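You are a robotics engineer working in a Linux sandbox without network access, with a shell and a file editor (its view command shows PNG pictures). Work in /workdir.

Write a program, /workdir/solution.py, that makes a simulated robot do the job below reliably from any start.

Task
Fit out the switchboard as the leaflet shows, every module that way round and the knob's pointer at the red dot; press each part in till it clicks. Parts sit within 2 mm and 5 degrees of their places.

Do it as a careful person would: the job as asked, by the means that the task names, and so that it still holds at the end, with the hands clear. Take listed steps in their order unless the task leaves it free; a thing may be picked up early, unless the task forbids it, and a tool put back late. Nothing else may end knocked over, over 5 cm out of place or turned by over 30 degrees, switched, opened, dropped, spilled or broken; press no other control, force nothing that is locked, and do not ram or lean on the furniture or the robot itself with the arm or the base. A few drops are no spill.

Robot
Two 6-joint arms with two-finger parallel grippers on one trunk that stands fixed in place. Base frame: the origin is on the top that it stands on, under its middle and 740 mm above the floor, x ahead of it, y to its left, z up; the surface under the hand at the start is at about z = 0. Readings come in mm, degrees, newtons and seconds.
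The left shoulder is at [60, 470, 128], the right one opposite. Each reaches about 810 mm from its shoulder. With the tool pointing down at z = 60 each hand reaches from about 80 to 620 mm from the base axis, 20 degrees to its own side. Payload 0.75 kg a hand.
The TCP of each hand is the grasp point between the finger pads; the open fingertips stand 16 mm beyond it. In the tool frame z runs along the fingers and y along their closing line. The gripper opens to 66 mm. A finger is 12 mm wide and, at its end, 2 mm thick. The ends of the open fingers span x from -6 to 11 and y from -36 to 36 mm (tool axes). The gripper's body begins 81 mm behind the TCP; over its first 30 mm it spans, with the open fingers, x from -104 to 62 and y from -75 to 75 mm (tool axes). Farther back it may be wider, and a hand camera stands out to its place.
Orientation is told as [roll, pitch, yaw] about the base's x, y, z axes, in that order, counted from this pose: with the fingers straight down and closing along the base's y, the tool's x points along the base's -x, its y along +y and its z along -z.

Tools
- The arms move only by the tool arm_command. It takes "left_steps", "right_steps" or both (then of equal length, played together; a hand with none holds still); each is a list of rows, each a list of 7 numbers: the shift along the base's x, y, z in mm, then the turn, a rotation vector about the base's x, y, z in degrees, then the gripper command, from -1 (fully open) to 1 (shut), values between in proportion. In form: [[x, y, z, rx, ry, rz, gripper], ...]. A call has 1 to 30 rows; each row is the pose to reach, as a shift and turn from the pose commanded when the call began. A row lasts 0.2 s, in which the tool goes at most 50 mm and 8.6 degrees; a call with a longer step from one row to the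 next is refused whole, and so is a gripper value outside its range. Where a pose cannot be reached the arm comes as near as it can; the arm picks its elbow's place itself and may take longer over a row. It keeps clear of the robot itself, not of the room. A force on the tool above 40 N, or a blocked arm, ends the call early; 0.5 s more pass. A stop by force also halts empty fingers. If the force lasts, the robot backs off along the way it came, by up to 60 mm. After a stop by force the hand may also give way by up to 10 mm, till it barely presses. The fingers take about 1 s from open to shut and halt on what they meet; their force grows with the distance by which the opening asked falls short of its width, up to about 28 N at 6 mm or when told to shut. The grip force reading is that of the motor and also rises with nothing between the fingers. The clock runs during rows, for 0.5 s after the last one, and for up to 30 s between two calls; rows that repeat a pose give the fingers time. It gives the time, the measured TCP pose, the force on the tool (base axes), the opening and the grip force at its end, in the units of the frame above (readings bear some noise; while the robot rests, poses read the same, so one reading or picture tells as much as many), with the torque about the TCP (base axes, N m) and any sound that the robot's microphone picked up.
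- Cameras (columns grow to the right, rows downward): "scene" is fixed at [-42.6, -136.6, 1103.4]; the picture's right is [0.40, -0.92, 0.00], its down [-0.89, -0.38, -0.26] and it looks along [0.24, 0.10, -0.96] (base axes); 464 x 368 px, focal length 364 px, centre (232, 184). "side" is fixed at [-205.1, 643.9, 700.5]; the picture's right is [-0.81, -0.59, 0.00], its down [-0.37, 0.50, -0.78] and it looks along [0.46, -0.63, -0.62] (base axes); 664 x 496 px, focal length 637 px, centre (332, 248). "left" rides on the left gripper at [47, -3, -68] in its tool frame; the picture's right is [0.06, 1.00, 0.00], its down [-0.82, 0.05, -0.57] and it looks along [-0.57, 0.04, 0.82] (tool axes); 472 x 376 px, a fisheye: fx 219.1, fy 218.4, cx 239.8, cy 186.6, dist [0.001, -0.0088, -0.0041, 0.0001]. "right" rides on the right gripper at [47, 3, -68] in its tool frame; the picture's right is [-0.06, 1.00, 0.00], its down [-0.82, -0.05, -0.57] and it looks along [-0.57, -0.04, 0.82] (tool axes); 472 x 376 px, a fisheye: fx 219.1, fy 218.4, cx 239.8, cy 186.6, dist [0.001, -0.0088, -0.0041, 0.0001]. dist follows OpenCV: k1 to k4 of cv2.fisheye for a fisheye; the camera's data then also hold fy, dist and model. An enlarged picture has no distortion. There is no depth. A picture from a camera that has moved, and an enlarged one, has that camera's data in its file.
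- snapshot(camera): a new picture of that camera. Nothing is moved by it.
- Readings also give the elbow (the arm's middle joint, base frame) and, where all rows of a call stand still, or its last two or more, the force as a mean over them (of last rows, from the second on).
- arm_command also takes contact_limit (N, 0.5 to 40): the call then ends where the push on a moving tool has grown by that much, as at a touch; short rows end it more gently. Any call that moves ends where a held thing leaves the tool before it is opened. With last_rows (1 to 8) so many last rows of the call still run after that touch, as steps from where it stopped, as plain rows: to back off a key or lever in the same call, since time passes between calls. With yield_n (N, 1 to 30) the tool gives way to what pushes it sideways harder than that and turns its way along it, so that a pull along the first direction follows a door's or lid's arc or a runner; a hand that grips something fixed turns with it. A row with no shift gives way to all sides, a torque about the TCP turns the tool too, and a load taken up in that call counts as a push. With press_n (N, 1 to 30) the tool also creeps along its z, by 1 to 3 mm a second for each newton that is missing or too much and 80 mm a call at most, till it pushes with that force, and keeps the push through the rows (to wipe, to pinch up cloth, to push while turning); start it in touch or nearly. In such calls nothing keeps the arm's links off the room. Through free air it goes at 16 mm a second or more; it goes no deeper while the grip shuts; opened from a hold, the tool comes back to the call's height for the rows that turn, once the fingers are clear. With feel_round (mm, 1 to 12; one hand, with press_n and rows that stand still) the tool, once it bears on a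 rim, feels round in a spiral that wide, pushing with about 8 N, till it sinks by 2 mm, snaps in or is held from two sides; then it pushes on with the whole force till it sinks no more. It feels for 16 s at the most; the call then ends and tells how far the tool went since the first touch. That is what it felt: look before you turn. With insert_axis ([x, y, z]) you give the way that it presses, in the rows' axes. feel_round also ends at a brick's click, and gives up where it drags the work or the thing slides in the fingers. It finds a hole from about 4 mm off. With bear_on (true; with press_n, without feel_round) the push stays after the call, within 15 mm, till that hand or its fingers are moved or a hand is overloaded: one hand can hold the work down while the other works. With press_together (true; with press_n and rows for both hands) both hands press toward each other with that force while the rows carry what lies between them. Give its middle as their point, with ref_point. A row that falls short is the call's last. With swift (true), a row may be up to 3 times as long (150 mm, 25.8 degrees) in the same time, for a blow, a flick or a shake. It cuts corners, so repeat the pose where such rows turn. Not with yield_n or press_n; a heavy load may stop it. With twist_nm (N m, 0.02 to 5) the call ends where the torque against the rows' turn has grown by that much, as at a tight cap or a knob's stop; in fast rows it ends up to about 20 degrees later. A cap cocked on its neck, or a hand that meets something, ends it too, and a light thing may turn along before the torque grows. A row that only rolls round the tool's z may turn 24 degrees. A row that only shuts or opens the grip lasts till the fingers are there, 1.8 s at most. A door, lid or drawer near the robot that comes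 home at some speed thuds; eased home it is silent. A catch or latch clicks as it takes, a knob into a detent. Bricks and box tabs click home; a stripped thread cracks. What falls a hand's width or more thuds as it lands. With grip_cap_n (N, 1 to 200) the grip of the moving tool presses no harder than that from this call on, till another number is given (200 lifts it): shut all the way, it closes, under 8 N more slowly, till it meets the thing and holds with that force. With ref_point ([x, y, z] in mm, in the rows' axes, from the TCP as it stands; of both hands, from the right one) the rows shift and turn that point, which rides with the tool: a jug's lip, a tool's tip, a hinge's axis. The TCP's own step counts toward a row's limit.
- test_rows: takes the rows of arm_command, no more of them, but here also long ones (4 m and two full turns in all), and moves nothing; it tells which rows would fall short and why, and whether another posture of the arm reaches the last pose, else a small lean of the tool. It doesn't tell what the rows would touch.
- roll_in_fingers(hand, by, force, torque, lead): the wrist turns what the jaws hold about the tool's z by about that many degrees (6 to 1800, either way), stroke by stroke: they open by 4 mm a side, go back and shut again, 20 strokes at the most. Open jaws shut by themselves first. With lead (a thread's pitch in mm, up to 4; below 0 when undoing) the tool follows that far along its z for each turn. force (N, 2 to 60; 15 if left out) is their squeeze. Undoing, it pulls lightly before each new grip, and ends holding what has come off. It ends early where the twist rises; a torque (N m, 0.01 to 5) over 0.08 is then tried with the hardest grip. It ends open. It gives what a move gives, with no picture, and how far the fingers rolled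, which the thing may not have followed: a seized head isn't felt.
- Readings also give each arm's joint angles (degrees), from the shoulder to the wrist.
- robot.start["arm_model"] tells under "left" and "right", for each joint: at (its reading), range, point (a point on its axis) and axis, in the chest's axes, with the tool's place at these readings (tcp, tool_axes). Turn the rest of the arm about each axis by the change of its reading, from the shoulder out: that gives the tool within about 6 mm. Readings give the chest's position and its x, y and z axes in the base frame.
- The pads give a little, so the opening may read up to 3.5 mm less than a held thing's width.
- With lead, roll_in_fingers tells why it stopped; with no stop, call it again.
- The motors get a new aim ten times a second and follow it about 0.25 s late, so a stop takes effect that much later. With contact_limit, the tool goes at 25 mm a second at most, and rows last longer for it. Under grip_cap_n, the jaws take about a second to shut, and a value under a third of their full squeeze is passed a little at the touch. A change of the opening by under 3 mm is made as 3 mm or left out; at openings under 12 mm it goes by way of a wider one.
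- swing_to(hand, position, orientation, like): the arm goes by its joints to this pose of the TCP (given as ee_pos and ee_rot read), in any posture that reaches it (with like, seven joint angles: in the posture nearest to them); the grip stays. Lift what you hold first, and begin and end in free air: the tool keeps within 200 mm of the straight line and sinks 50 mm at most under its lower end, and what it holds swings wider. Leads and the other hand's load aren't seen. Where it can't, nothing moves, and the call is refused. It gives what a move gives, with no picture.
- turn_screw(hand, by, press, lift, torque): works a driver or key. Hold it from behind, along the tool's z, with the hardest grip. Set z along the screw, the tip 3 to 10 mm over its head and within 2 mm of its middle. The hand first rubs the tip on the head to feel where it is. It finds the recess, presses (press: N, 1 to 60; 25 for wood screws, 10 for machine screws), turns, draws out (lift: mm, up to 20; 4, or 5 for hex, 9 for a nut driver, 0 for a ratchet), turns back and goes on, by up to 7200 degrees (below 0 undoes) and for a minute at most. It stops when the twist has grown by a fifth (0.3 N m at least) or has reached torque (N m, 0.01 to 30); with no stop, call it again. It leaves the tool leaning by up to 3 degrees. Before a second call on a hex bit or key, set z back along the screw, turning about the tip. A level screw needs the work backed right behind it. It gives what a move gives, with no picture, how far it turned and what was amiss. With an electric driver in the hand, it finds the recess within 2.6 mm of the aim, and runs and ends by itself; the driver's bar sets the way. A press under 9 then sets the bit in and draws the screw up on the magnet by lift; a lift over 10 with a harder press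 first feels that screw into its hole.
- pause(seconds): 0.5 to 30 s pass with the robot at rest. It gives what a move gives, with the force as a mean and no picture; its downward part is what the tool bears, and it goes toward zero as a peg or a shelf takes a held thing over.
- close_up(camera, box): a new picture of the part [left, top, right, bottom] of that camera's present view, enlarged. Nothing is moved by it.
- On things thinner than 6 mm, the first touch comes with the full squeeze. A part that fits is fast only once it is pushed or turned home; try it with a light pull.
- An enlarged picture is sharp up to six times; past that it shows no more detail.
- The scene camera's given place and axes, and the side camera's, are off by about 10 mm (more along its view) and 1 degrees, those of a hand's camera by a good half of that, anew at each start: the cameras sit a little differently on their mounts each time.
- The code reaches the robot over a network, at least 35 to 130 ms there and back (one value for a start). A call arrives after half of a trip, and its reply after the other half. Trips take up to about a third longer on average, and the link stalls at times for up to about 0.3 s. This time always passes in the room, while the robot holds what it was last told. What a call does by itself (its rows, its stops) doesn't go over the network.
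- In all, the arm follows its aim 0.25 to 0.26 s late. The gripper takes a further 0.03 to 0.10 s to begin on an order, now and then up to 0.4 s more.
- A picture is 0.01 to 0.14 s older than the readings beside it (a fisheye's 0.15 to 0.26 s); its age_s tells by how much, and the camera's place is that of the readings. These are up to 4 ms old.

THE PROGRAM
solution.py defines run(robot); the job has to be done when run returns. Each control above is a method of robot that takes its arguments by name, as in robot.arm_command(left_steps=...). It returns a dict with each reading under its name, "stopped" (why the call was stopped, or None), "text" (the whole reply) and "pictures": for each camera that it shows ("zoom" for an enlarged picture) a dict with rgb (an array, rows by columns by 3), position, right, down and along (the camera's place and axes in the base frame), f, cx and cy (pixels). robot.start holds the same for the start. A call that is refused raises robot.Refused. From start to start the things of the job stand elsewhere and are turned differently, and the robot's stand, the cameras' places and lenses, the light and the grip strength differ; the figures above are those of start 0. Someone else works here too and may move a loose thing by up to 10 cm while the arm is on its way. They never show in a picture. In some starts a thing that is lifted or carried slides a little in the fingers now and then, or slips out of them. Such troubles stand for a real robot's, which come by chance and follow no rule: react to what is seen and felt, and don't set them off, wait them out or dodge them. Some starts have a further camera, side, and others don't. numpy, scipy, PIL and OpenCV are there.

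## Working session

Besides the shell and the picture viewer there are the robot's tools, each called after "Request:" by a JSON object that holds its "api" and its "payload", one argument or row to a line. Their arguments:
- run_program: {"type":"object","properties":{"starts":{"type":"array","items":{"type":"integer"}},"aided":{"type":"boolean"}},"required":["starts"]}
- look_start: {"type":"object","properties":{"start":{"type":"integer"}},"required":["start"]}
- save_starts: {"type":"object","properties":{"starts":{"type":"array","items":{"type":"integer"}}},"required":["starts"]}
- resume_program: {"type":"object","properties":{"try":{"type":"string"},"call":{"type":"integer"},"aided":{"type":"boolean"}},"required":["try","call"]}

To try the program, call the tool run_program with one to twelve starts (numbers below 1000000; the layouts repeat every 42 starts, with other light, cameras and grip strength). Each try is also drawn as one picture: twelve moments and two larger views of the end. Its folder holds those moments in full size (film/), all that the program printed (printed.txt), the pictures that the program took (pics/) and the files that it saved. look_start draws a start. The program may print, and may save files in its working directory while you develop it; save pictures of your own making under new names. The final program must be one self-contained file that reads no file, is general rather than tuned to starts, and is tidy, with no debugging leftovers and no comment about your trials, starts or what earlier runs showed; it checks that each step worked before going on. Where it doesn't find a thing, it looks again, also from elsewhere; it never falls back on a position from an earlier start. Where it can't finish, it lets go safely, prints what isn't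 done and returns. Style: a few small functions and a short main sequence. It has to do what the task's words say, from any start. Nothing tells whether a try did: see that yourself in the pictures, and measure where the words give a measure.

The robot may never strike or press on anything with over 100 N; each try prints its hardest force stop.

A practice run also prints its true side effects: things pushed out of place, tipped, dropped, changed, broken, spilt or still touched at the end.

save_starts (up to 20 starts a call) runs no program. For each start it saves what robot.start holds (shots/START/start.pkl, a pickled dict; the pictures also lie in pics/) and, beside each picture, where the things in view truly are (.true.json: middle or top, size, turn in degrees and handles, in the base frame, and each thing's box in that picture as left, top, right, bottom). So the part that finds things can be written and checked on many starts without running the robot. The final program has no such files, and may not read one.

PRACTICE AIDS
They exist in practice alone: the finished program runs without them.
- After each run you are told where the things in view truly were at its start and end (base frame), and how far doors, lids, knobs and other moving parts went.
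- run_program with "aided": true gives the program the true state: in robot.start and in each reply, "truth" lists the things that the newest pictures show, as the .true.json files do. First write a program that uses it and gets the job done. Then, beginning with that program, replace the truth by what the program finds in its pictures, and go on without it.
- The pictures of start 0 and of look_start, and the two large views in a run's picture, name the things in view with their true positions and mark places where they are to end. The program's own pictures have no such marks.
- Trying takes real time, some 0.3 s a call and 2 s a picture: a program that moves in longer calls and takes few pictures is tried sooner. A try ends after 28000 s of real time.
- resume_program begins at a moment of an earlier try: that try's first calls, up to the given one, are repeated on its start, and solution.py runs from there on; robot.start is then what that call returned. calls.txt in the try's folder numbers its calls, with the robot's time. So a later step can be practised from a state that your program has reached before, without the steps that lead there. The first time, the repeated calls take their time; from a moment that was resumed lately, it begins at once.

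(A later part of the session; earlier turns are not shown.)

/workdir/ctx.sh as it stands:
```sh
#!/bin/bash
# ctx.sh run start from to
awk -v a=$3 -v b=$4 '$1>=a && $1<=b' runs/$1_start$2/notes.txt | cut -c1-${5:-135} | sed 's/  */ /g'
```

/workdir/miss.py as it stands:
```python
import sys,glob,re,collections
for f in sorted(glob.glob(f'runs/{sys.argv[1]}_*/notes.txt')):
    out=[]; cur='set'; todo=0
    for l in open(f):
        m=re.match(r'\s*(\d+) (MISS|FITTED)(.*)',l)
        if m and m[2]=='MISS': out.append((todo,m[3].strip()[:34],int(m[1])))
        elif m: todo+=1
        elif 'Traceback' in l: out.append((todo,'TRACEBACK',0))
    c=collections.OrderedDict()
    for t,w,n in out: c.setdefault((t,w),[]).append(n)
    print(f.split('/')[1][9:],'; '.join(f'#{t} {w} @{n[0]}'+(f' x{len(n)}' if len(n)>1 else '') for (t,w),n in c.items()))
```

Request:
{"api": "run_program", "payload": {
  "starts": [54,55,56,57,58,59,61,62,63,64,65,66],
  "aided": true
}}

```text
start 54: the program ran to its end; ended at 2394 s after 1941 calls; force stops 0; side effects: sb cover1 is still touched; picture: runs/022_start54/film.png
truly, at the start (base frame, mm): switch box middle [346.0, -63.0, 20.0], turned 155.0 degrees; light switch module middle [245.0, -260.0, 10.0], turned 162.0 degrees; light switch module middle [245.0, 126.0, 15.0], turned -80.0 degrees; light switch module middle [279.0, 295.0, 10.0], turned -99.0 degrees; bell push module middle [316.0, -330.0, 15.0], turned -108.0 degrees; light switch module middle [96.0, -26.0, 10.0], turned -166.0 degrees; light switch module middle [82.0, -265.0, 10.0], turned 116.0 degrees; fan regulator module middle [357.0, 213.0, 20.0], turned -87.0 degrees; fuse module middle [91.0, -164.0, 15.0], turned 139.0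 degrees; power switch module middle [262.0, 179.0, 15.0], turned -121.0 degrees; socket module middle [337.0, -261.0, 15.0], turned 32.0 degrees; power switch module middle [179.0, -302.0, 15.0], turned -84.0 degrees; socket module middle [157.0, 153.0, 15.0], turned -109.0 degrees; regulator knob middle [308.0, -447.0, 9.0], turned -87.0 degrees; cover frame middle [436.0, 251.0, 12.0], turned -96.0 degrees; cover frame middle [473.0, -360.0, 9.0], turned -98.0 degrees
truly, at the end (base frame, mm): switch box middle [348.0, -58.0, 20.0], turned 156.0 degrees; light switch module middle [386.0, -110.0, 35.0], turned 156.0 degrees; light switch module middle [304.0, -74.0, 35.0], turned 156.0 degrees; light switch module middle [325.0, -83.0, 35.0], turned 156.0 degrees; bell push module middle [345.0, -92.0, 35.0], turned 156.0 degrees; light switch module middle [407.0, -120.0, 35.0], turned 156.0 degrees; light switch module middle [366.0, -101.0, 35.0], turned 156.0 degrees; fan regulator module middle [273.0, -60.0, 40.0], turned 156.0 degrees; fuse module middle [432.0, -37.0, 35.0], turned 156.0 degrees; power switch module middle [340.0, 5.0, 35.0], turned 156.0 degrees; socket module middle [370.0, -9.0, 35.0], turned 156.0 degrees; power switch module middle [401.0, -23.0, 35.0], turned 156.0 degrees; socket module middle [309.0, 19.0, 35.0], turned 156.0 degrees; regulator knob middle [273.0, -60.0, 58.0], turned 156.0 degrees; cover frame middle [335.0, -88.0, 44.0], turned -24.0 degrees; cover frame middle [367.0, -569.0, 221.0], turned -18.0 degrees
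Not sure that it is home: fuse
   ~~~~~~~^^^^^^^^^^^^^
  File "solution.py", line 1472, in persist
    if move(job):
       ~~~~^^^^^
  File "solution.py", line 1459, in finish
    put_down(job, arm, route(job, arm.part, job.box @ job.todo[0][1], arm, True)[3])
    ~~~~~~~~^^^^^^^^^^^^^^^^^^^^^^^^^^^^^^^^^^^^^^^^^^^^^^^^^^^^^^^^^^^^^^^^^^^^^^^^
  File "solution.py", line 1279, in put_down
    travel(job, arm, raised(T @ inv(arm.hold), HOVER))
                            ~~^~~~~~~~~~~~~~~
ValueError: matmul: Input operand 0 does not have enough dimensions (has 0, gufunc core with signature (n?,k),(k,m?)->(n?,m?) requires 1)

real 3385 cpu 448 fitted 13 misses 25

start 55: the program ran to its end; ended at 1066 s after 809 calls; force stops 0; side effects: none; picture: runs/022_start55/film.png
truly, at the start (base frame, mm): switch box middle [213.0, -37.0, 20.0], turned -171.0 degrees; light switch module middle [395.0, -138.0, 15.0], turned -69.0 degrees; light switch module middle [333.0, 145.0, 10.0], turned -165.0 degrees; light switch module middle [29.0, 157.0, 10.0], turned -170.0 degrees; bell push module middle [356.0, -332.0, 15.0], turned -103.0 degrees; light switch module middle [110.0, 194.0, 10.0], turned -33.0 degrees; light switch module middle [253.0, -260.0, 15.0], turned -86.0 degrees; fan regulator module middle [324.0, 307.0, 20.0], turned 149.0 degrees; fuse module middle [170.0, -243.0, 15.0], turned -101.0 degrees; power switch module middle [230.0, 298.0, 10.0], turned 107.0 degrees; socket module middle [356.0, -244.0, 15.0], turned 141.0 degrees; power switch module middle [21.0, -252.0, 10.0], turned 63.0 degrees; socket module middle [230.0, 162.0, 15.0], turned -106.0 degrees; regulator knob middle [295.0, -410.0, 9.0], turned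 132.0 degrees; cover frame middle [440.0, 126.0, 10.0], turned -99.0 degrees; cover frame middle [529.0, -327.0, 4.0], turned -73.0 degrees
truly, at the end (base frame, mm): switch box middle [213.0, -37.0, 20.0], turned -172.0 degrees; light switch module middle [206.0, -71.0, 35.0], turned -171.0 degrees; light switch module middle [251.0, -64.0, 35.0], turned -172.0 degrees; light switch module middle [273.0, -61.0, 35.0], turned -172.0 degrees; bell push module middle [228.0, -67.0, 35.0], turned -172.0 degrees; light switch module middle [295.0, -58.0, 35.0], turned -172.0 degrees; light switch module middle [184.0, -74.0, 35.0], turned -171.0 degrees; fan regulator module middle [151.0, -79.0, 40.0], turned -171.0 degrees; fuse module middle [272.0, 26.0, 35.0], turned -172.0 degrees; power switch module middle [238.0, 21.0, 35.0], turned -171.0 degrees; socket module middle [138.0, 6.0, 35.0], turned -172.0 degrees; power switch module middle [171.0, 11.0, 35.0], turned -171.0 degrees; socket module middle [205.0, 16.0, 35.0], turned -172.0 degrees; regulator knob middle [151.0, -79.0, 58.0], turned -171.0 degrees; cover frame middle [217.0, -69.0, 44.0], turned -171.0 degrees; cover frame middle [205.0, 16.0, 44.0], turned 9.0 degrees
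real 1294 cpu 105 fitted 15 misses 0

start 56: the program ran to its end; ended at 1443 s after 1022 calls; force stops 0; side effects: none; picture: runs/022_start56/film.png
truly, at the start (base frame, mm): switch box middle [328.0, 44.0, 20.0], turned -119.0 degrees; light switch module middle [196.0, -175.0, 10.0], turned 0.0 degrees; light switch module middle [372.0, 274.0, 15.0], turned -89.0 degrees; light switch module middle [173.0, 343.0, 10.0], turned -139.0 degrees; bell push module middle [283.0, -153.0, 10.0], turned -170.0 degrees; light switch module middle [108.0, 59.0, 10.0], turned 37.0 degrees; light switch module middle [317.0, -289.0, 10.0], turned -33.0 degrees; fan regulator module middle [339.0, 346.0, 20.0], turned 147.0 degrees; fuse module middle [118.0, -130.0, 15.0], turned -107.0 degrees; power switch module middle [250.0, 360.0, 15.0], turned -112.0 degrees; socket module middle [354.0, -174.0, 15.0], turned 57.0 degrees; power switch module middle [93.0, -291.0, 10.0], turned 146.0 degrees; socket module middle [259.0, 256.0, 15.0], turned -132.0 degrees; regulator knob middle [358.0, -427.0, 9.0], turned 35.0 degrees; cover frame middle [442.0, 320.0, 12.0], turned -90.0 degrees; cover frame middle [449.0, -260.0, 12.0], turned -81.0 degrees
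truly, at the end (base frame, mm): switch box middle [328.0, 44.0, 20.0], turned -119.0 degrees; light switch module middle [350.0, 18.0, 35.0], turned -120.0 degrees; light switch module middle [384.0, 77.0, 35.0], turned -119.0 degrees; light switch module middle [395.0, 96.0, 35.0], turned -120.0 degrees; bell push module middle [362.0, 38.0, 35.0], turned -120.0 degrees; light switch module middle [373.0, 57.0, 35.0], turned -120.0 degrees; light switch module middle [340.0, -1.0, 35.0], turned -119.0 degrees; fan regulator module middle [323.0, -31.0, 40.0], turned -119.0 degrees; fuse module middle [315.0, 129.0, 35.0], turned -119.0 degrees; power switch module middle [298.0, 100.0, 35.0], turned -119.0 degrees; socket module middle [248.0, 12.0, 35.0], turned -119.0 degrees; power switch module middle [265.0, 41.0, 35.0], turned -119.0 degrees; socket module middle [281.0, 70.0, 35.0], turned -119.0 degrees; regulator knob middle [323.0, -31.0, 58.0], turned -120.0 degrees; cover frame middle [356.0, 28.0, 44.0], turned -120.0 degrees; cover frame middle [281.0, 70.0, 44.0], turned -119.0 degrees
real 1757 cpu 239 fitted 15 misses 3

start 57: the program ran to its end; ended at 1309 s after 991 calls; force stops 0; side effects: none; picture: runs/022_start57/film.png
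truly, at the start (base frame, mm): switch box middle [288.0, 34.0, 20.0], turned 157.0 degrees; light switch module middle [218.0, -178.0, 10.0], turned 22.0 degrees; light switch module middle [286.0, 221.0, 10.0], turned -13.0 degrees; light switch module middle [49.0, 186.0, 10.0], turned -150.0 degrees; bell push module middle [357.0, -266.0, 10.0], turned 94.0 degrees; light switch module middle [128.0, 245.0, 10.0], turned 104.0 degrees; light switch module middle [190.0, -257.0, 10.0], turned -101.0 degrees; fan regulator module middle [351.0, 353.0, 20.0], turned 58.0 degrees; fuse module middle [33.0, -120.0, 15.0], turned -128.0 degrees; power switch module middle [276.0, 384.0, 10.0], turned -28.0 degrees; socket module middle [342.0, -153.0, 15.0], turned -87.0 degrees; power switch module middle [171.0, -331.0, 10.0], turned 83.0 degrees; socket module middle [212.0, 247.0, 15.0], turned 97.0 degrees; regulator knob middle [266.0, -424.0, 9.0], turned -8.0 degrees; cover frame middle [440.0, 333.0, 12.0], turned -84.0 degrees; cover frame middle [445.0, -250.0, 12.0], turned -95.0 degrees
truly, at the end (base frame, mm): switch box middle [287.0, 34.0, 20.0], turned 158.0 degrees; light switch module middle [327.0, -16.0, 35.0], turned 158.0 degrees; light switch module middle [265.0, 9.0, 35.0], turned 157.0 degrees; light switch module middle [306.0, -8.0, 35.0], turned 158.0 degrees; bell push module middle [286.0, 1.0, 35.0], turned 158.0 degrees; light switch module middle [244.0, 17.0, 35.0], turned 158.0 degrees; light switch module middle [348.0, -25.0, 35.0], turned 158.0 degrees; fan regulator module middle [213.0, 31.0, 40.0], turned 158.0 degrees; fuse module middle [370.0, 59.0, 35.0], turned 158.0 degrees; power switch module middle [277.0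, 98.0, 35.0], turned 157.0 degrees; socket module middle [308.0, 84.0, 35.0], turned 158.0 degrees; power switch module middle [339.0, 72.0, 35.0], turned 157.0 degrees; socket module middle [245.0, 110.0, 35.0], turned 158.0 degrees; regulator knob middle [213.0, 31.0, 58.0], turned 158.0 degrees; cover frame middle [275.0, 5.0, 44.0], turned -22.0 degrees; cover frame middle [308.0, 84.0, 44.0], turned -22.0 degrees
real 1556 cpu 141 fitted 15 misses 0

start 58: the program ran to its end; ended at 1183 s after 875 calls; force stops 0; side effects: none; picture: runs/022_start58/film.png
truly, at the start (base frame, mm): switch box middle [308.0, -4.0, 20.0], turned 111.0 degrees; light switch module middle [195.0, -203.0, 15.0], turned -91.0 degrees; light switch module middle [238.0, 259.0, 10.0], turned -99.0 degrees; light switch module middle [235.0, 418.0, 10.0], turned 152.0 degrees; bell push module middle [314.0, -274.0, 15.0], turned -111.0 degrees; light switch module middle [129.0, 49.0, 10.0], turned 37.0 degrees; light switch module middle [302.0, -329.0, 10.0], turned 109.0 degrees; fan regulator module middle [197.0, 348.0, 20.0], turned 73.0 degrees; fuse module middle [75.0, -111.0, 15.0], turned -22.0 degrees; power switch module middle [111.0, 160.0, 10.0], turned 95.0 degrees; socket module middle [286.0, -198.0, 15.0], turned -180.0 degrees; power switch module middle [132.0, -325.0, 10.0], turned 142.0 degrees; socket module middle [205.0, 184.0, 15.0], turned -87.0 degrees; regulator knob middle [292.0, -464.0, 9.0], turned -14.0 degrees; cover frame middle [386.0, 272.0, 12.0], turned -82.0 degrees; cover frame middle [420.0, -317.0, 10.0], turned -94.0 degrees
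truly, at the end (base frame, mm): switch box middle [308.0, -4.0, 20.0], turned 111.0 degrees; light switch module middle [299.0, -68.0, 35.0], turned 111.0 degrees; light switch module middle [274.0, -6.0, 35.0], turned 111.0 degrees; light switch module middle [267.0, 16.0, 35.0], turned 111.0 degrees; bell push module middle [283.0, -26.0, 35.0], turned 111.0 degrees; light switch module middle [291.0, -48.0, 35.0], turned 111.0 degrees; light switch module middle [307.0, -89.0, 35.0], turned 111.0 degrees; fan regulator module middle [254.0, 47.0, 40.0], turned 111.0 degrees; fuse module middle [383.0, -48.0, 35.0], turned 111.0 degrees; power switch module middle [346.0, 47.0, 35.0], turned 111.0 degrees; socket module middle [359.0, 15.0, 35.0], turned 111.0 degrees; power switch module middle [371.0, -16.0, 35.0], turned 111.0 degrees; socket module middle [334.0, 78.0, 35.0], turned 111.0 degrees; regulator knob middle [254.0, 47.0, 58.0], turned 112.0 degrees; cover frame middle [279.0, -16.0, 44.0], turned -69.0 degrees; cover frame middle [359.0, 15.0, 44.0], turned -69.0 degrees
real 1471 cpu 141 fitted 15 misses 1

start 59: the program ran to its end; ended at 1213 s after 950 calls; force stops 0; side effects: none; picture: runs/022_start59/film.png
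truly, at the start (base frame, mm): switch box middle [368.0, 53.0, 20.0], turned -86.0 degrees; light switch module middle [190.0, -123.0, 10.0], turned 20.0 degrees; light switch module middle [294.0, 240.0, 10.0], turned -6.0 degrees; light switch module middle [200.0, 382.0, 10.0], turned -52.0 degrees; bell push module middle [349.0, -226.0, 10.0], turned -164.0 degrees; light switch module middle [14.0, 151.0, 10.0], turned -4.0 degrees; light switch module middle [183.0, -332.0, 10.0], turned 174.0 degrees; fan regulator module middle [361.0, 285.0, 20.0], turned 5.0 degrees; fuse module middle [198.0, -35.0, 15.0], turned 21.0 degrees; power switch module middle [367.0, 350.0, 10.0], turned -168.0 degrees; socket module middle [339.0, -136.0, 15.0], turned 100.0 degrees; power switch module middle [155.0, -206.0, 10.0], turned -133.0 degrees; socket module middle [168.0, 191.0, 15.0], turned -74.0 degrees; regulator knob middle [255.0, -283.0, 9.0], turned 134.0 degrees; cover frame middle [481.0, 332.0, 8.0], turned -89.0 degrees; cover frame middle [454.0, -226.0, 12.0], turned -94.0 degrees
truly, at the end (base frame, mm): switch box middle [368.0, 53.0, 20.0], turned -86.0 degrees; light switch module middle [398.0, 89.0, 35.0], turned -86.0 degrees; light switch module middle [396.0, 112.0, 35.0], turned -86.0 degrees; light switch module middle [394.0, 134.0, 35.0], turned -86.0 degrees; bell push module middle [399.0, 67.0, 35.0], turned -86.0 degrees; light switch module middle [403.0, 22.0, 35.0], turned -86.0 degrees; light switch module middle [401.0, 44.0, 35.0], turned -86.0 degrees; fan regulator module middle [405.0, -12.0, 40.0], turned -86.0 degrees; fuse module middle [309.0, 116.0, 35.0], turned -85.0 degrees; power switch module middle [312.0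, 83.0, 35.0], turned -85.0 degrees; socket module middle [319.0, -18.0, 35.0], turned -86.0 degrees; power switch module middle [317.0, 15.0, 35.0], turned -86.0 degrees; socket module middle [314.0, 49.0, 35.0], turned -86.0 degrees; regulator knob middle [405.0, -12.0, 58.0], turned -86.0 degrees; cover frame middle [400.0, 55.0, 44.0], turned -86.0 degrees; cover frame middle [314.0, 49.0, 44.0], turned -86.0 degrees
real 1521 cpu 156 fitted 15 misses 2

start 61: the program ran to its end; ended at 1252 s after 992 calls; force stops 0; side effects: none; picture: runs/022_start61/film.png
truly, at the start (base frame, mm): switch box middle [266.0, 31.0, 20.0], turned -96.0 degrees; light switch module middle [266.0, -157.0, 15.0], turned -100.0 degrees; light switch module middle [433.0, 175.0, 10.0], turned -104.0 degrees; light switch module middle [-3.0, 159.0, 10.0], turned -124.0 degrees; bell push module middle [298.0, -286.0, 10.0], turned -168.0 degrees; light switch module middle [147.0, 194.0, 10.0], turned -99.0 degrees; light switch module middle [269.0, -214.0, 10.0], turned -174.0 degrees; fan regulator module middle [364.0, 398.0, 20.0], turned 13.0 degrees; fuse module middle [136.0, -198.0, 15.0], turned 25.0 degrees; power switch module middle [173.0, 264.0, 10.0], turned 91.0 degrees; socket module middle [345.0, -170.0, 15.0], turned 150.0 degrees; power switch module middle [135.0, -279.0, 10.0], turned 125.0 degrees; socket module middle [287.0, 280.0, 15.0], turned -106.0 degrees; regulator knob middle [364.0, -243.0, 9.0], turned -61.0 degrees; cover frame middle [453.0, 328.0, 12.0], turned -84.0 degrees; cover frame middle [432.0, -262.0, 12.0], turned -92.0 degrees
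truly, at the end (base frame, mm): switch box middle [267.0, 32.0, 20.0], turned -96.0 degrees; light switch module middle [297.0, 17.0, 35.0], turned -96.0 degrees; light switch module middle [305.0, 84.0, 35.0], turned -96.0 degrees; light switch module middle [302.0, 62.0, 35.0], turned -96.0 degrees; bell push module middle [300.0, 40.0, 35.0], turned -96.0 degrees; light switch module middle [307.0, 107.0, 35.0], turned -96.0 degrees; light switch module middle [295.0, -5.0, 36.0], turned -96.0 degrees; fan regulator module middle [291.0, -39.0, 40.0], turned -96.0 degrees; fuse module middle [220.0, 105.0, 35.0], turned -96.0 degrees; power switch module middle [217.0, 71.0, 35.0], turned -96.0 degrees; socket module middle [206.0, -30.0, 35.0], turned -96.0 degrees; power switch module middle [209.0, 4.0, 35.0], turned -96.0 degrees; socket module middle [213.0, 38.0, 35.0], turned -96.0 degrees; regulator knob middle [291.0, -39.0, 58.0], turned -97.0 degrees; cover frame middle [298.0, 28.0, 44.0], turned -97.0 degrees; cover frame middle [213.0, 38.0, 44.0], turned -96.0 degrees
real 1595 cpu 202 fitted 15 misses 5

start 62: the program ran to its end; ended at 1148 s after 900 calls; force stops 0; side effects: none; picture: runs/022_start62/film.png
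truly, at the start (base frame, mm): switch box middle [353.0, 53.0, 20.0], turned -90.0 degrees; light switch module middle [236.0, -142.0, 15.0], turned -113.0 degrees; light switch module middle [398.0, 230.0, 10.0], turned -60.0 degrees; light switch module middle [23.0, 196.0, 10.0], turned -104.0 degrees; bell push module middle [283.0, -296.0, 10.0], turned 44.0 degrees; light switch module middle [185.0, 206.0, 10.0], turned 76.0 degrees; light switch module middle [195.0, -200.0, 15.0], turned -89.0 degrees; fan regulator module middle [356.0, 363.0, 20.0], turned 14.0 degrees; fuse module middle [141.0, -81.0, 15.0], turned -120.0 degrees; power switch module middle [185.0, 281.0, 10.0], turned -170.0 degrees; socket module middle [360.0, -140.0, 15.0], turned 123.0 degrees; power switch module middle [-11.0, -100.0, 10.0], turned -8.0 degrees; socket module middle [273.0, 284.0, 15.0], turned -96.0 degrees; regulator knob middle [352.0, -235.0, 9.0], turned 14.0 degrees; cover frame middle [490.0, 359.0, 9.0], turned -90.0 degrees; cover frame middle [460.0, -248.0, 8.0], turned -90.0 degrees
truly, at the end (base frame, mm): switch box middle [353.0, 53.0, 20.0], turned -90.0 degrees; light switch module middle [385.0, 42.0, 35.0], turned -90.0 degrees; light switch module middle [386.0, 132.0, 35.0], turned -90.0 degrees; light switch module middle [385.0, 87.0, 35.0], turned -90.0 degrees; bell push module middle [385.0, 64.0, 35.0], turned -91.0 degrees; light switch module middle [385.0, 109.0, 35.0], turned -90.0 degrees; light switch module middle [385.0, 19.0, 35.0], turned -90.0 degrees; fan regulator module middle [385.0, -15.0, 40.0], turned -90.0 degrees; fuse module middle [299.0, 121.0, 35.0], turned -90.0 degrees; power switch module middle [299.0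, 87.0, 35.0], turned -90.0 degrees; socket module middle [299.0, -14.0, 35.0], turned -90.0 degrees; power switch module middle [299.0, 20.0, 35.0], turned -90.0 degrees; socket module middle [299.0, 53.0, 35.0], turned -90.0 degrees; regulator knob middle [385.0, -15.0, 58.0], turned -90.0 degrees; cover frame middle [385.0, 53.0, 44.0], turned -90.0 degrees; cover frame middle [299.0, 53.0, 44.0], turned -90.0 degrees
real 1433 cpu 129 fitted 15 misses 0

start 63: the program ran to its end; ended at 1097 s after 868 calls; force stops 0; side effects: none; picture: runs/022_start63/film.png
truly, at the start (base frame, mm): switch box middle [308.0, 26.0, 20.0], turned -3.0 degrees; light switch module middle [165.0, -200.0, 10.0], turned -57.0 degrees; light switch module middle [309.0, 232.0, 15.0], turned -105.0 degrees; light switch module middle [165.0, 306.0, 10.0], turned -164.0 degrees; bell push module middle [303.0, -229.0, 10.0], turned 3.0 degrees; light switch module middle [105.0, 27.0, 10.0], turned 177.0 degrees; light switch module middle [248.0, -326.0, 10.0], turned 167.0 degrees; fan regulator module middle [262.0, 320.0, 20.0], turned 44.0 degrees; fuse module middle [60.0, -164.0, 15.0], turned 112.0 degrees; power switch module middle [118.0, 227.0, 10.0], turned 157.0 degrees; socket module middle [291.0, -132.0, 15.0], turned 124.0 degrees; power switch module middle [-1.0, -289.0, 10.0], turned 112.0 degrees; socket module middle [231.0, 173.0, 15.0], turned -82.0 degrees; regulator knob middle [284.0, -427.0, 9.0], turned -174.0 degrees; cover frame middle [405.0, 279.0, 12.0], turned -103.0 degrees; cover frame middle [408.0, -301.0, 12.0], turned -72.0 degrees
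truly, at the end (base frame, mm): switch box middle [309.0, 26.0, 20.0], turned -3.0 degrees; light switch module middle [322.0, 57.0, 35.0], turned -3.0 degrees; light switch module middle [254.0, 61.0, 35.0], turned -3.0 degrees; light switch module middle [232.0, 62.0, 35.0], turned -3.0 degrees; bell push module middle [299.0, 59.0, 35.0], turned -3.0 degrees; light switch module middle [277.0, 60.0, 35.0], turned -3.0 degrees; light switch module middle [344.0, 56.0, 35.0], turned -3.0 degrees; fan regulator module middle [378.0, 55.0, 40.0], turned -3.0 degrees; fuse module middle [238.0, -24.0, 35.0], turned -3.0 degrees; power switch module middle [272.0, -26.0, 35.0], turned -3.0 degrees; socket module middle [373.0, -31.0, 35.0], turned -3.0 degrees; power switch module middle [339.0, -30.0, 35.0], turned -3.0 degrees; socket module middle [306.0, -28.0, 35.0], turned -3.0 degrees; regulator knob middle [378.0, 55.0, 58.0], turned -4.0 degrees; cover frame middle [310.0, 58.0, 44.0], turned 177.0 degrees; cover frame middle [306.0, -28.0, 44.0], turned -3.0 degrees
real 1350 cpu 120 fitted 15 misses 1

start 64: the program ran to its end; ended at 1118 s after 855 calls; force stops 0; side effects: none; picture: runs/022_start64/film.png
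truly, at the start (base frame, mm): switch box middle [319.0, -54.0, 20.0], turned -91.0 degrees; light switch module middle [184.0, -225.0, 15.0], turned -86.0 degrees; light switch module middle [320.0, 150.0, 15.0], turned -79.0 degrees; light switch module middle [152.0, 272.0, 10.0], turned 77.0 degrees; bell push module middle [341.0, -341.0, 10.0], turned -35.0 degrees; light switch module middle [53.0, 132.0, 10.0], turned 47.0 degrees; light switch module middle [204.0, -314.0, 15.0], turned -90.0 degrees; fan regulator module middle [271.0, 233.0, 20.0], turned 35.0 degrees; fuse module middle [61.0, -128.0, 15.0], turned -60.0 degrees; power switch module middle [183.0, 328.0, 10.0], turned -91.0 degrees; socket module middle [353.0, -243.0, 15.0], turned 1.0 degrees; power switch module middle [198.0, -380.0, 10.0], turned 143.0 degrees; socket module middle [163.0, 5.0, 15.0], turned 117.0 degrees; regulator knob middle [335.0, -410.0, 9.0], turned -71.0 degrees; cover frame middle [429.0, 227.0, 12.0], turned -82.0 degrees; cover frame middle [499.0, -327.0, 8.0], turned -97.0 degrees
truly, at the end (base frame, mm): switch box middle [319.0, -54.0, 20.0], turned -91.0 degrees; light switch module middle [351.0, -66.0, 36.0], turned -91.0 degrees; light switch module middle [352.0, 2.0, 35.0], turned -91.0 degrees; light switch module middle [352.0, 24.0, 35.0], turned -91.0 degrees; bell push module middle [351.0, -43.0, 36.0], turned -91.0 degrees; light switch module middle [352.0, -21.0, 35.0], turned -91.0 degrees; light switch module middle [351.0, -88.0, 35.0], turned -91.0 degrees; fan regulator module middle [351.0, -122.0, 40.0], turned -91.0 degrees; fuse module middle [266.0, 14.0, 35.0], turned -91.0 degrees; power switch module middle [265.0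, -20.0, 35.0], turned -91.0 degrees; socket module middle [265.0, -121.0, 35.0], turned -91.0 degrees; power switch module middle [265.0, -87.0, 35.0], turned -91.0 degrees; socket module middle [265.0, -53.0, 35.0], turned -91.0 degrees; regulator knob middle [351.0, -122.0, 58.0], turned -91.0 degrees; cover frame middle [351.0, -54.0, 44.0], turned -91.0 degrees; cover frame middle [265.0, -53.0, 44.0], turned -91.0 degrees
real 1369 cpu 128 fitted 15 misses 1

start 65: the program ran to its end; ended at 1466 s after 1037 calls; force stops 0; side effects: none; picture: runs/022_start65/film.png
truly, at the start (base frame, mm): switch box middle [304.0, 57.0, 20.0], turned -80.0 degrees; light switch module middle [219.0, -175.0, 10.0], turned -160.0 degrees; light switch module middle [328.0, 244.0, 10.0], turned 45.0 degrees; light switch module middle [31.0, 212.0, 10.0], turned 138.0 degrees; bell push module middle [367.0, -272.0, 10.0], turned -3.0 degrees; light switch module middle [140.0, 135.0, 10.0], turned -106.0 degrees; light switch module middle [175.0, -287.0, 10.0], turned 93.0 degrees; fan regulator module middle [342.0, 326.0, 20.0], turned -110.0 degrees; fuse module middle [107.0, -28.0, 15.0], turned -102.0 degrees; power switch module middle [175.0, 324.0, 10.0], turned 90.0 degrees; socket module middle [316.0, -160.0, 15.0], turned -178.0 degrees; power switch module middle [48.0, -144.0, 10.0], turned -113.0 degrees; socket module middle [200.0, 242.0, 15.0], turned 142.0 degrees; regulator knob middle [351.0, -373.0, 9.0], turned -53.0 degrees; cover frame middle [453.0, 346.0, 12.0], turned -96.0 degrees; cover frame middle [447.0, -249.0, 12.0], turned -81.0 degrees
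truly, at the end (base frame, mm): switch box middle [304.0, 57.0, 20.0], turned -80.0 degrees; light switch module middle [330.0, 95.0, 35.0], turned -80.0 degrees; light switch module middle [322.0, 140.0, 35.0], turned -81.0 degrees; light switch module middle [326.0, 118.0, 35.0], turned -80.0 degrees; bell push module middle [334.0, 73.0, 35.0], turned -80.0 degrees; light switch module middle [341.0, 29.0, 35.0], turned -81.0 degrees; light switch module middle [337.0, 51.0, 35.0], turned -80.0 degrees; fan regulator module middle [346.0, -4.0, 40.0], turned -80.0 degrees; fuse module middle [239.0, 114.0, 35.0], turned -80.0 degrees; power switch module middle [245.0, 81.0, 35.0], turned -81.0 degrees; socket module middle [262.0, -19.0, 35.0], turned -80.0 degrees; power switch module middle [256.0, 15.0, 35.0], turned -81.0 degrees; socket module middle [250.0, 48.0, 35.0], turned -80.0 degrees; regulator knob middle [346.0, -4.0, 58.0], turned -79.0 degrees; cover frame middle [335.0, 62.0, 44.0], turned -80.0 degrees; cover frame middle [250.0, 48.0, 44.0], turned -81.0 degrees
real 1798 cpu 235 fitted 15 misses 1

start 66: the program ran to its end; ended at 1221 s after 900 calls; force stops 0; side effects: none; picture: runs/022_start66/film.png
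truly, at the start (base frame, mm): switch box middle [285.0, 8.0, 20.0], turned -89.0 degrees; light switch module middle [130.0, -179.0, 15.0], turned -66.0 degrees; light switch module middle [320.0, 176.0, 10.0], turned 30.0 degrees; light switch module middle [116.0, 288.0, 10.0], turned -48.0 degrees; bell push module middle [252.0, -303.0, 10.0], turned -154.0 degrees; light switch module middle [53.0, 167.0, 10.0], turned -100.0 degrees; light switch module middle [161.0, -273.0, 10.0], turned -114.0 degrees; fan regulator module middle [214.0, 217.0, 20.0], turned 140.0 degrees; fuse module middle [35.0, -110.0, 15.0], turned 45.0 degrees; power switch module middle [275.0, 288.0, 15.0], turned -96.0 degrees; socket module middle [292.0, -188.0, 15.0], turned 140.0 degrees; power switch module middle [66.0, -252.0, 10.0], turned 124.0 degrees; socket module middle [124.0, 179.0, 15.0], turned -97.0 degrees; regulator knob middle [176.0, -380.0, 9.0], turned 157.0 degrees; cover frame middle [414.0, 278.0, 9.0], turned -83.0 degrees; cover frame middle [379.0, -271.0, 12.0], turned -92.0 degrees
truly, at the end (base frame, mm): switch box middle [285.0, 7.0, 20.0], turned -89.0 degrees; light switch module middle [317.0, -3.0, 35.0], turned -89.0 degrees; light switch module middle [316.0, 64.0, 35.0], turned -89.0 degrees; light switch module middle [316.0, 87.0, 35.0], turned -89.0 degrees; bell push module middle [317.0, 19.0, 35.0], turned -89.0 degrees; light switch module middle [316.0, 42.0, 35.0], turned -89.0 degrees; light switch module middle [317.0, -26.0, 35.0], turned -89.0 degrees; fan regulator module middle [318.0, -60.0, 40.0], turned -89.0 degrees; fuse module middle [230.0, 74.0, 35.0], turned -89.0 degrees; power switch module middle [230.0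, 40.0, 35.0], turned -89.0 degrees; socket module middle [232.0, -61.0, 35.0], turned -89.0 degrees; power switch module middle [231.0, -27.0, 35.0], turned -89.0 degrees; socket module middle [231.0, 7.0, 35.0], turned -89.0 degrees; regulator knob middle [318.0, -60.0, 58.0], turned -90.0 degrees; cover frame middle [317.0, 8.0, 44.0], turned -89.0 degrees; cover frame middle [231.0, 7.0, 44.0], turned -89.0 degrees
real 1544 cpu 158 fitted 15 misses 1
```

```bash
cd /workdir; for d in runs/022_*; do cp solution.py $d/; done; python3 miss.py 022; grep -c "refused way" runs/022_*/notes.txt | tr '\n' ' '; grep -n "FITTED" runs/022_start54/notes.txt | tail -3; awk '/FITTED power/{c++} c>=2' runs/022_start54/notes.txt | grep -v "refused way" | cut -c1-135 | sed 's/  */ /g' | head -150
```

```text
54 #0 it is not where it was @96; #13 out of reach @797; #13 it has slipped out @817 x2; #13 it does not go in @886 x21; #13 TRACEBACK @0
55 
56 #0 no way to take it @90; #7 it is not where it was @598; #10 no way to take it @774
57 
58 #9 it is not where it was @561
59 #5 it is not where it was @434; #9 it is not where it was @656
61 #3 it is not where it was @257; #5 it is not where it was @382; #8 it has slipped out @552; #8 it has slid in the fingers @580; #10 no way to take it @742
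62 
63 #1 it is not where it was @133
64 #7 it is not where it was @476
65 #4 not found @434
66 #3 it is not where it was @321
runs/022_start54/notes.txt:0 runs/022_start55/notes.txt:0 runs/022_start56/notes.txt:0 runs/022_start57/notes.txt:0 runs/022_start58/notes.txt:0 runs/022_start59/notes.txt:0 runs/022_start61/notes.txt:0 runs/022_start62/notes.txt:0 runs/022_start63/notes.txt:0 runs/022_start64/notes.txt:0 runs/022_start65/notes.txt:0 runs/022_start66/notes.txt:0 407: 663 FITTED power 1 868.70
463: 732 FITTED fuse 1 935.50
486: 766 FITTED knob 1 979.80
 663 FITTED power 1 868.70
 663 route fuse right cost 1.10 2.00 lean 7.00 direct
 668 inspect fuse 0.77 [-0.25 -0.53 -4.28 -2.08 0.08 0.97]
 668 route fuse right cost 0.20 2.00 lean 7.00 direct
 672 down [ 0.72 1.13 1.47 0.02 -0.11 0.07]
 673 gap 43.90 45.14
 678 hold 0.76 [-0.41 -0.26 -0.8 0.16 -1. 0.25]
 678 box 0.94 [-0.24 -0.89 0.04 -0.09 -0.17 -0.09]
 678 off [-1.61 -1.46 55.02 -1.09 -0.99 -0.67] 2.54
 681 hold 0.74 [ 0.47 -0.52 -0.27 -0.09 0.85 0.19]
 681 box 0.94 [ 0.37 0.29 0.6 0. -0.17 0.02]
 681 off [ 0.76 -0.31 28.77 0.66 0.66 -0.36] 1.00
 684 hold 0.77 [-0.04 0.38 -0.1 -0.25 -0.04 -0.24]
 684 box 0.92 [-0.38 -0.1 0.8 0.05 -0.36 0.04]
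 684 off [-0.1 1.32 22.85 0.72 -0.23 0.19] 1.40
 687 hold 0.75 [-0.48 -0.06 0.25 0.17 -0.9 -0.12]
 687 box 0.94 [ 0.03 0.12 1.04 -0.01 -0.36 0.01]
 687 off [ 0.06 0.02 21.38 0.03 -1.03 0.28] 0.20
 688 in [ 0.07 -1.42 16.62 -0.6 0.2 0.01] [12.6, 16.4, 1.6] 7
 689 in [ 0.01 -1.38 16.53 -0.6 0.1 0.01] [-11.5, -13.3, 7.0] 7
 692 hold 0.76 [-0.06 -0.18 0.07 0.24 -0.14 0.2 ]
 692 box 0.93 [ 0.07 -0.15 0.65 -0.04 -0.2 -0.01]
 692 off [ 0.71 -0.27 37.13 -0.1 -0.25 0.09] 0.80
 695 hold 0.77 [ 0.77 0.1 -0.28 0.02 1.21 0.11]
 695 box 0.93 [ 0.1 -0.15 0.52 -0.02 -0.15 -0.04]
 695 off [-0.51 0.27 39.49 0.09 1.31 -0.49] 0.83
 698 hold 0.75 [-0.07 0.51 0.28 -0.26 -0.3 0.08]
 698 box 0.93 [-0.26 -0.13 0.72 -0.02 -0.11 0.03]
 698 off [-1.01 -0.08 30.84 0.05 0.14 0.16] 1.08
 701 hold 0.77 [-0.04 -0.21 0.07 -0.01 0.23 -0.21]
 701 box 0.94 [ 0.37 0.19 0.55 0.02 -0.21 -0.02]
 701 off [ 0.82 -0.25 26.75 0.06 -0.08 0.28] 0.99
 704 hold 0.76 [ 0.18 -0.27 -0.41 0.16 -0.26 0.3 ]
 704 box 0.93 [-0.1 0.09 0.76 -0.03 -0.36 0.05]
 704 off [-2.05 0.51 21.53 -0.11 -0.4 -0.39] 2.30
 707 hold 0.73 [-0.96 0.12 0.42 0.03 -0.58 -0.31]
 707 box 0.94 [-0.27 -0.16 0.77 -0. -0.34 0.02]
 707 off [ 0.95 0.79 17.72 0.12 -0.75 0.05] 1.25
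 710 hold 0.80 [ 0.42 0.08 -0.3 -0.09 0.62 0.16]
 710 box 0.93 [-0.08 0.13 0.59 -0.04 -0.24 -0.06]
 710 off [-0.47 -2.6 38.02 -0.43 1.25 -0.17] 2.72
 713 hold 0.76 [0.24 0.06 0.1 0.03 0.27 0.06]
 713 box 0.93 [ 0.14 -0.03 0.71 0.03 -0.33 0.03]
 713 off [-0.24 0.99 23.72 0.34 -0.25 0.18] 1.11
 714 in [ 0.62 0.66 11.79 0.36 0.06 -0.01] [1.9, 2.4, 3.8] 7
 715 in [ 0.99 0.81 2.69 0.16 -0.03 0.05] [-1.1, 1.3, 3.1] 7
 721 press 4 [-1.29 -1.05 3.11 -0.33] [-4.3, -6.2, 0.3] 0
 722 press 8 [-1.03 0.13 -0.91 -0.19] [8.4, 14.2, 6.9] 0
 723 press 12 [-0.93 0.02 -0.81 -0.17] [1.6, 2.7, 3.6] 0
 724 press 16 [-0.63 -0.08 -1.11 -0.18] [-11.8, -12.7, 12.1] 0
 725 press 20 [-0.54 -0.06 -1.19 -0.2 ] [-11.1, -13.3, 16.7] 0
 726 press 24 [-0.83 0.04 -1.19 -0.19] [9.4, 11.0, 15.7] 0
 727 press 28 [-1.14 -0.26 -1.39 -0.21] [-4.4, -5.5, 12.9] 0
 728 press 32 [-1.13 -0.36 -2. -0.2 ] [-7.1, -8.6, 13.9] 1
 731 box 0.92 [ 0.13 0.06 0.97 -0.13 -0.27 0.06]
 732 seated 0.75 [ 0.48 0.08 -3.91 -0.96 2.37 -0.16]
 732 FITTED fuse 1 935.50
 732 route knob right cost 1.10 0.00 lean 0.00 direct
 737 inspect knob 1.00 [ 0.98 0.43 1.07 0.65 0.9 -0.05]
 737 route knob right cost 0.10 0.00 lean 0.00 direct
 741 down [ 0.74 -0.49 0.59 0.33 0.06 0.37]
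 742 gap 24.70 26
 748 hold 0.92 [-0.13 1.53 0.13 0.05 0.32 -0.24]
 748 box 0.92 [-0.37 -0.84 0.3 0.27 -0.18 -0.04]
 748 off [-0.4 -1.16 46.42 0.46 0.44 0.26] 1.29
 751 hold 0.90 [ 0.34 -0.52 0.18 0.03 0.11 -0.25]
 751 box 0.92 [ 0.56 -0.12 0.62 -0. -0.39 -0.08]
 751 off [-0.48 -0.5 28.17 -0.23 -0.02 0.46] 0.81
 754 hold 0.93 [ 0.2 0.35 -0.05 0.04 0.11 -0. ]
 754 box 0.91 [-0.26 0.04 0.63 -0.04 -0.5 0.01]
 754 off [ 0.01 -0.21 19.1 0.16 -0.11 0.01] 0.21
 755 in [-0.12 0.41 5.28 -0.04 -0.07 -0.08] [1.2, 1.0, 2.6] 8
 756 in [ 0.13 0.44 0.76 -0.24 -0.06 0.09] [-3.4, -5.5, 4.6] 8
 757 press 4 [-0.14 0.56 0.99 0.2 ] [-5.5, -10.6, 3.1] 0
 758 press 8 [ 0.08 0.44 0.76 -0.1 ] [0.8, 0.7, 15.1] 0
 759 press 12 [ 0.08 0.44 0.66 -0.1 ] [2.1, 5.1, 19.5] 0
 760 press 16 [ 0.09 -0.04 -0.53 -0.11] [2.3, 4.7, 21.2] 1
 765 box 0.94 [ 0.17 0.01 0.88 0.15 -0.37 0.04]
 766 seated 0.99 [ 0.35 -0.15 -0.61 0.15 0.47 -0.34]
 766 FITTED knob 1 979.80
 766 route frame left cost 1.30 4.60 lean 14.00 direct
 772 inspect frame 0.89 [-0.57 -0.05 0.28 0.31 0.13 -0.27]
 772 route frame left cost 0.30 4.60 lean 14.00 direct
 776 down [-0.59 0.38 0.6 -0.01 -0.01 0.02]
 777 gap 57.80 58.80
 781 hold 0.96 [ 0.69 -0.29 -0.21 -0.05 -0.35 -0.22]
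 781 box 0.94 [0.22 0.65 0.92 0.1 0.11 0.19]
 781 off [-0.75 0.79 58.69 0.64 1.53 -0.05] 1.15
 783 hold 0.92 [-0.07 0.23 0.24 -0.76 0.13 0.21]
 783 box 0.90 [ 0.29 0.19 -0.28 0.26 -0.01 0.01]
 783 off [ 0.77 0.36 15.89 -1.24 -0.78 0.15] 1.06
 785 hold 0.87 [ 0.09 -0.33 -0.35 0.5 0.02 -0.2 ]
 785 box 0.87 [ 0. -0.17 0.55 0.25 -0.13 0.03]
 785 off [ 0.12 0.08 6.86 0.12 -0.78 -0.02] 0.18
 786 in [ 0.09 0.18 2.1 -0.01 0.11 0.07] [6.6, -18.9, -0.9] 4
 792 press 4 [ 0.01 -0.11 3.41 0.19] [9.3, -21.7, 3.2] 0
 793 press 8 [-0.3 -0.2 4.09 0.12] [4.5, -10.5, 1.7] 0
 794 press 12 [-0.3 -0.49 3.2 -0.01] [6.5, -18.5, 8.7] 0
 795 press 16 [-0.61 0.71 3.43 -0.03] [-7.0, 18.2, -1.1] 0
 796 press 20 [-0.51 0.12 2.78 0.15] [3.0, -6.7, 20.3] 0
 797 press 24 [-0.71 0.42 2.1 0.1 ] [-0.1, 0.2, 10.9] 1
 797 MISS out of reach
 798 STOP left [325.56 -87.36 80.06] None 51.00
 803 box [350.96 -53.8 37.62] 154.57 0.93
 805 on box frame [333. -92. 38.] 3 0.00
 805 route frame right cost 2.60 0.00 lean 0.00 direct
 809 inspect frame 0.96 [ 0.05 -0.21 -1.09 -0.66 -0.12 -0.21]
 809 route frame right cost 1.60 0.00 lean 0.00 direct
 813 down [ 0.09 0.15 -0.15 0. -0.01 0.1 ]
 814 gap 57.80 58.80
 815 STOP right [332.33 -91.81 102.09] stopped in row 5 (right hand): the held thing left the tool; the commanded pose is now the me
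 817 MISS it has slipped out
 825 box [352.94 -48.83 37.38] 155.08 0.93
 827 on box frame [336. -88. 38.] 3 0.37
 827 route frame right cost 1.30 0.00 lean 0.00 direct
 830 inspect frame 0.90 [0.05 3.18 1.85 0.16 0.81 0.03]
 830 route frame right cost 0.40 0.00 lean 0.00 direct
 834 down [-0.46 0.57 0.66 0.15 0.22 -0.29]
 835 gap 57.80 58.80
 839 hold 0.96 [-0.95 -0.19 0.78 -1.42 -0.11 -0.03]
 839 box 0.96 [-0.56 0.51 0.46 0.01 0.01 -0.1 ]
 839 off [-0.87 0.08 46.55 -1.83 0.21 0.03] 0.89
 841 hold 0.89 [ 0.21 0.08 -0.01 0.91 0.01 -0.06]
 841 box 0.91 [ 0.14 -0.12 0.28 0.28 -0.37 0.02]
 841 off [-0.65 -0.64 25.25 1.17 -0.46 -0.02] 0.95
 843 hold 0.96 [0.74 0.07 0.17 1.25 0.07 0.06]
 843 box 0.89 [-0.18 -0.02 0.46 0.29 -0.54 -0.08]
 843 off [ 0.25 -0.42 17.66 1.53 -0.14 -0.07] 0.63
 845 hold 0.93 [ 0.11 0.07 -0.29 0.04 -0.05 0.07]
 845 box 0.87 [ 0.09 -0.01 0.53 0.23 -0.51 0.06]
 845 off [ 0.91 -0.49 15.73 0.47 -0.25 0.37] 1.59
 847 hold 0.94 [-0.1 -0.06 0.09 -0.1 -0.07 -0.04]
 847 box 0.87 [ 0.31 -0.18 0.39 0.2 -0.58 0.03]
 847 off [-0.44 0.8 14. -0.28 0.18 -0.35] 1.56
 849 hold 0.95 [-0.27 0.09 -0.02 -0.04 0.09 0.03]
 849 box 0.88 [-0.11 0.47 0.12 0.18 -0.45 0.02]
 849 off [-0.88 0.24 13.26 -0.41 0.09 0. ] 0.92
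 850 in [-0.51 -0.95 10.45 -0.61 0.11 -0.01] [1.8, -1.4, 14.8] 9
 851 in [-0.71 -1.17 8.63 -0.8 0.22 -0.02] [-2.2, -5.1, 18.9] 9
 852 in [-0.68 -1.22 8.34 -0.9 0.12 -0.03] [-0.2, -2.1, 24.3] 9
 854 hold 0.87 [-0.55 -0.52 -1.35 1.43 0.45 0.05]
 854 box 0.92 [-0.34 -0.22 1.01 0.24 -0.4 0.02]
 854 off [ 0.51 1.17 21.99 2.05 -0.43 0.1 ] 1.46
 856 hold 0.91 [ 0.15 0.21 -0.29 -0.42 -0.16 -0.06]
 856 box 0.91 [ 0.02 -0.03 0.91 0.24 -0.36 0. ]
 856 off [-0.06 -0.37 25.38 0.14 0.11 -0.34] 1.00
 858 hold 0.96 [-0.11 0.12 0.66 0.19 0.14 -0.03]
 858 box 0.92 [ 0.31 -0.18 0.59 0.22 -0.34 -0.07]
 858 off [-0.28 -0.86 20.53 -0.43 -0.19 0.24] 1.35
 860 hold 0.95 [ 0.45 -0.13 -0.53 0.92 0.01 0.07]
```

```bash
cd /workdir; ./ctx.sh 022 56 55 100 | grep -v "lump scene"; echo; ./ctx.sh 022 56 738 790| grep -v "lump scene"; echo; ./ctx.sh 022 61 706 750| grep -v "lump scene"
```

```text
 67 route light left cost 4.50 7.20 lean 49.00 [228. 177. 0.]
 71 inspect light 0.88 [-1.78 -1.39 0.2 -0.31 0.24 0.26]
 72 beside power power 0.80 [-1.93 -1.14 0.15 0.28 1.01 0.32]
 72 route light left cost 6.50 7.20 lean 49.00 [228. 177. 0.]
 73 refused grasp
 73 route light left cost 8.10 6.70 lean 49.00 [150. 255. 0.]
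 78 poor light 0.64
 78 inspect light 0.64 [-0.1 -0.57 -0.12 0.14 0.22 -0.08]
 78 route light left cost 7.10 6.70 lean 49.00 [150. 255. 0.]
 79 refused grasp
 79 route light left cost 13.10 6.70 lean 49.00 [150. 255. 0.]
 80 refused grasp
 80 route light left cost 13.50 7.20 lean 49.00 [228. 177. 0.]
 85 inspect light 0.91 [ 0.17 0.89 0.21 0.02 -0.12 0.07]
 85 route light left cost 12.50 7.20 lean 49.00 [228. 177. 0.]
 86 refused grasp
 86 route light left cost 1.60 12.60 lean 90.00 [150. 193. 8.9]
 90 inspect light 0.84 [ 0.17 0.05 -0.38 0.7 0.63 -0. ]
 90 MISS no way to take it
 95 box [320.45 47.57 39.93] -119.49 1.00
 97 on box light [390. 94. 58.] 168 0.00
 97 route light left cost 2.20 12.20 lean 84.00 [241.86 185. 8.9 ]

 743 press 4 [ 0.14 0.26 6.7 -0.14] [1.2, -0.7, 6.4] 0
 744 press 8 [ 0.06 0.26 4.51 -0.22] [0.7, 0.5, 12.4] 0
 745 press 12 [0.52 0.26 1.05 0.01] [2.0, -2.0, 14.6] 0
 746 press 16 [ 1.07 -0.1 -1.16 0.13] [3.8, -4.9, 21.2] 1
 749 box 0.94 [ 0.34 -0.25 0.71 0.14 -0.07 0.02]
 750 seated 0.82 [ 0.33 -0.38 -0.95 -0.69 0.34 0.5 ]
 750 FITTED power 1 1036.70
 750 route power right cost 8.10 7.50 lean 49.00 [111. 99. 0.]
 756 inspect power 0.89 [-1.65 0.69 -1.04 1.13 0.95 -0.06]
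 756 route power right cost 7.30 7.50 lean 49.00 [111. 99. 0.]
 757 refused grasp
 757 route power right cost 8.70 7.30 lean 49.00 [ 111. -213. 0.]
 762 inspect power 0.96 [-0.54 -0.62 -0.68 -0.26 -0.05 0.08]
 762 route power right cost 7.70 7.30 lean 49.00 [ 111. -213. 0.]
 763 refused grasp
 763 route power right cost 13.70 7.30 lean 49.00 [ 111. -213. 0.]
 764 refused grasp
 764 route power right cost 14.30 7.50 lean 49.00 [111. 99. 0.]
 769 inspect power 0.90 [ 0.44 0.8 0.79 0.23 0.09 -0.05]
 769 route power right cost 13.30 7.40 lean 49.00 [111. 99. 0.]
 770 refused grasp
 770 route power right cost 1.40 12.60 lean 90.00 [ 136.14 -221. 8.9 ]
 774 inspect power 0.84 [ 0.79 -1.24 0.39 -0.14 0.86 0.09]
 774 MISS no way to take it
 779 box [320.66 47.58 39.36] -119.56 0.99
 782 on box power [293. 100. 56.] 6 0.00
 782 route power right cost 1.60 12.60 lean 90.00 [ 136.14 -221. 8.9 ]
 786 inspect power 0.87 [ 0.3 0.05 -0.83 -1.06 -0.67 0.04]
 786 route power right cost 0.70 12.60 lean 90.00 [ 136.14 -221. 8.9 ]
 790 down [-0.7 0.5 -0.22 -0.09 -0.34 0.02]

 706 hold 0.86 [-0.31 0.02 0.04 -0.08 -0.02 -0.03]
 706 box 0.94 [-0.06 -0.09 0.77 0.16 -0.17 0.01]
 706 off [-0.17 -0.52 25.31 -0.15 0.3 0.04] 0.56
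 707 in [ 0.2 0.2 12.61 0.28 -0.38 0.11] [1.0, -1.5, 6.5] 7
 708 in [ 0.32 0.14 6.49 -0.03 -0.19 0.02] [-1.9, 3.7, 5.0] 7
 714 press 4 [-1.12 0.1 5.7 0.1 ] [1.2, -0.8, 6.5] 0
 715 press 8 [-0.82 -0.51 2.51 -0. ] [0.5, -1.9, 17.4] 0
 716 press 12 [-1.63 -0.33 -1.38 -0.11] [-0.2, -2.3, 14.7] 1
 719 box 0.92 [-0.12 -0.19 1.07 0.24 -0.11 -0.04]
 720 seated 0.79 [ 0.07 -0.22 -1.04 -1.24 0.63 0.16]
 720 FITTED power 1 893.30
 720 route power right cost 4.40 6.60 lean 49.00 [ 228. -174. 0.]
 726 inspect power 0.97 [ 0.18 0.37 -0.3 0.75 0.38 -0.16]
 727 poor fuse 0.62
 727 beside fuse fuse 0.77 [ 2.35 -3.25 1.67 -4.2 -1.69 2.05]
 727 route power right cost 3.60 6.60 lean 49.00 [ 228. -174. 0.]
 728 refused grasp
 728 route power right cost 4.30 7.00 lean 49.00 [ 189. -135. 0.]
 733 inspect power 0.81 [ 1.13 0.37 0.04 0.38 0.16 -0.11]
 733 route power right cost 3.40 7.00 lean 49.00 [ 189. -135. 0.]
 734 refused grasp
 734 route power right cost 9.40 7.00 lean 49.00 [ 189. -135. 0.]
 735 refused grasp
 735 route power right cost 10.60 6.60 lean 49.00 [ 228. -174. 0.]
 740 inspect power 0.97 [-0.68 -0.14 0.05 -0.32 -0.16 0.06]
 740 route power right cost 9.60 6.60 lean 49.00 [ 228. -174. 0.]
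 741 refused grasp
 741 route power right cost 15.60 6.60 lean 49.00 [ 228. -174. 0.]
 742 refused grasp
 742 MISS no way to take it
 747 box [256.28 32.74 40.22] -96.73 0.99
 749 frame 2272 [457.66 327.09 7.78] 0.98
 750 frame 2639 [ 429.65 -264.16 4.52] 0.95
```

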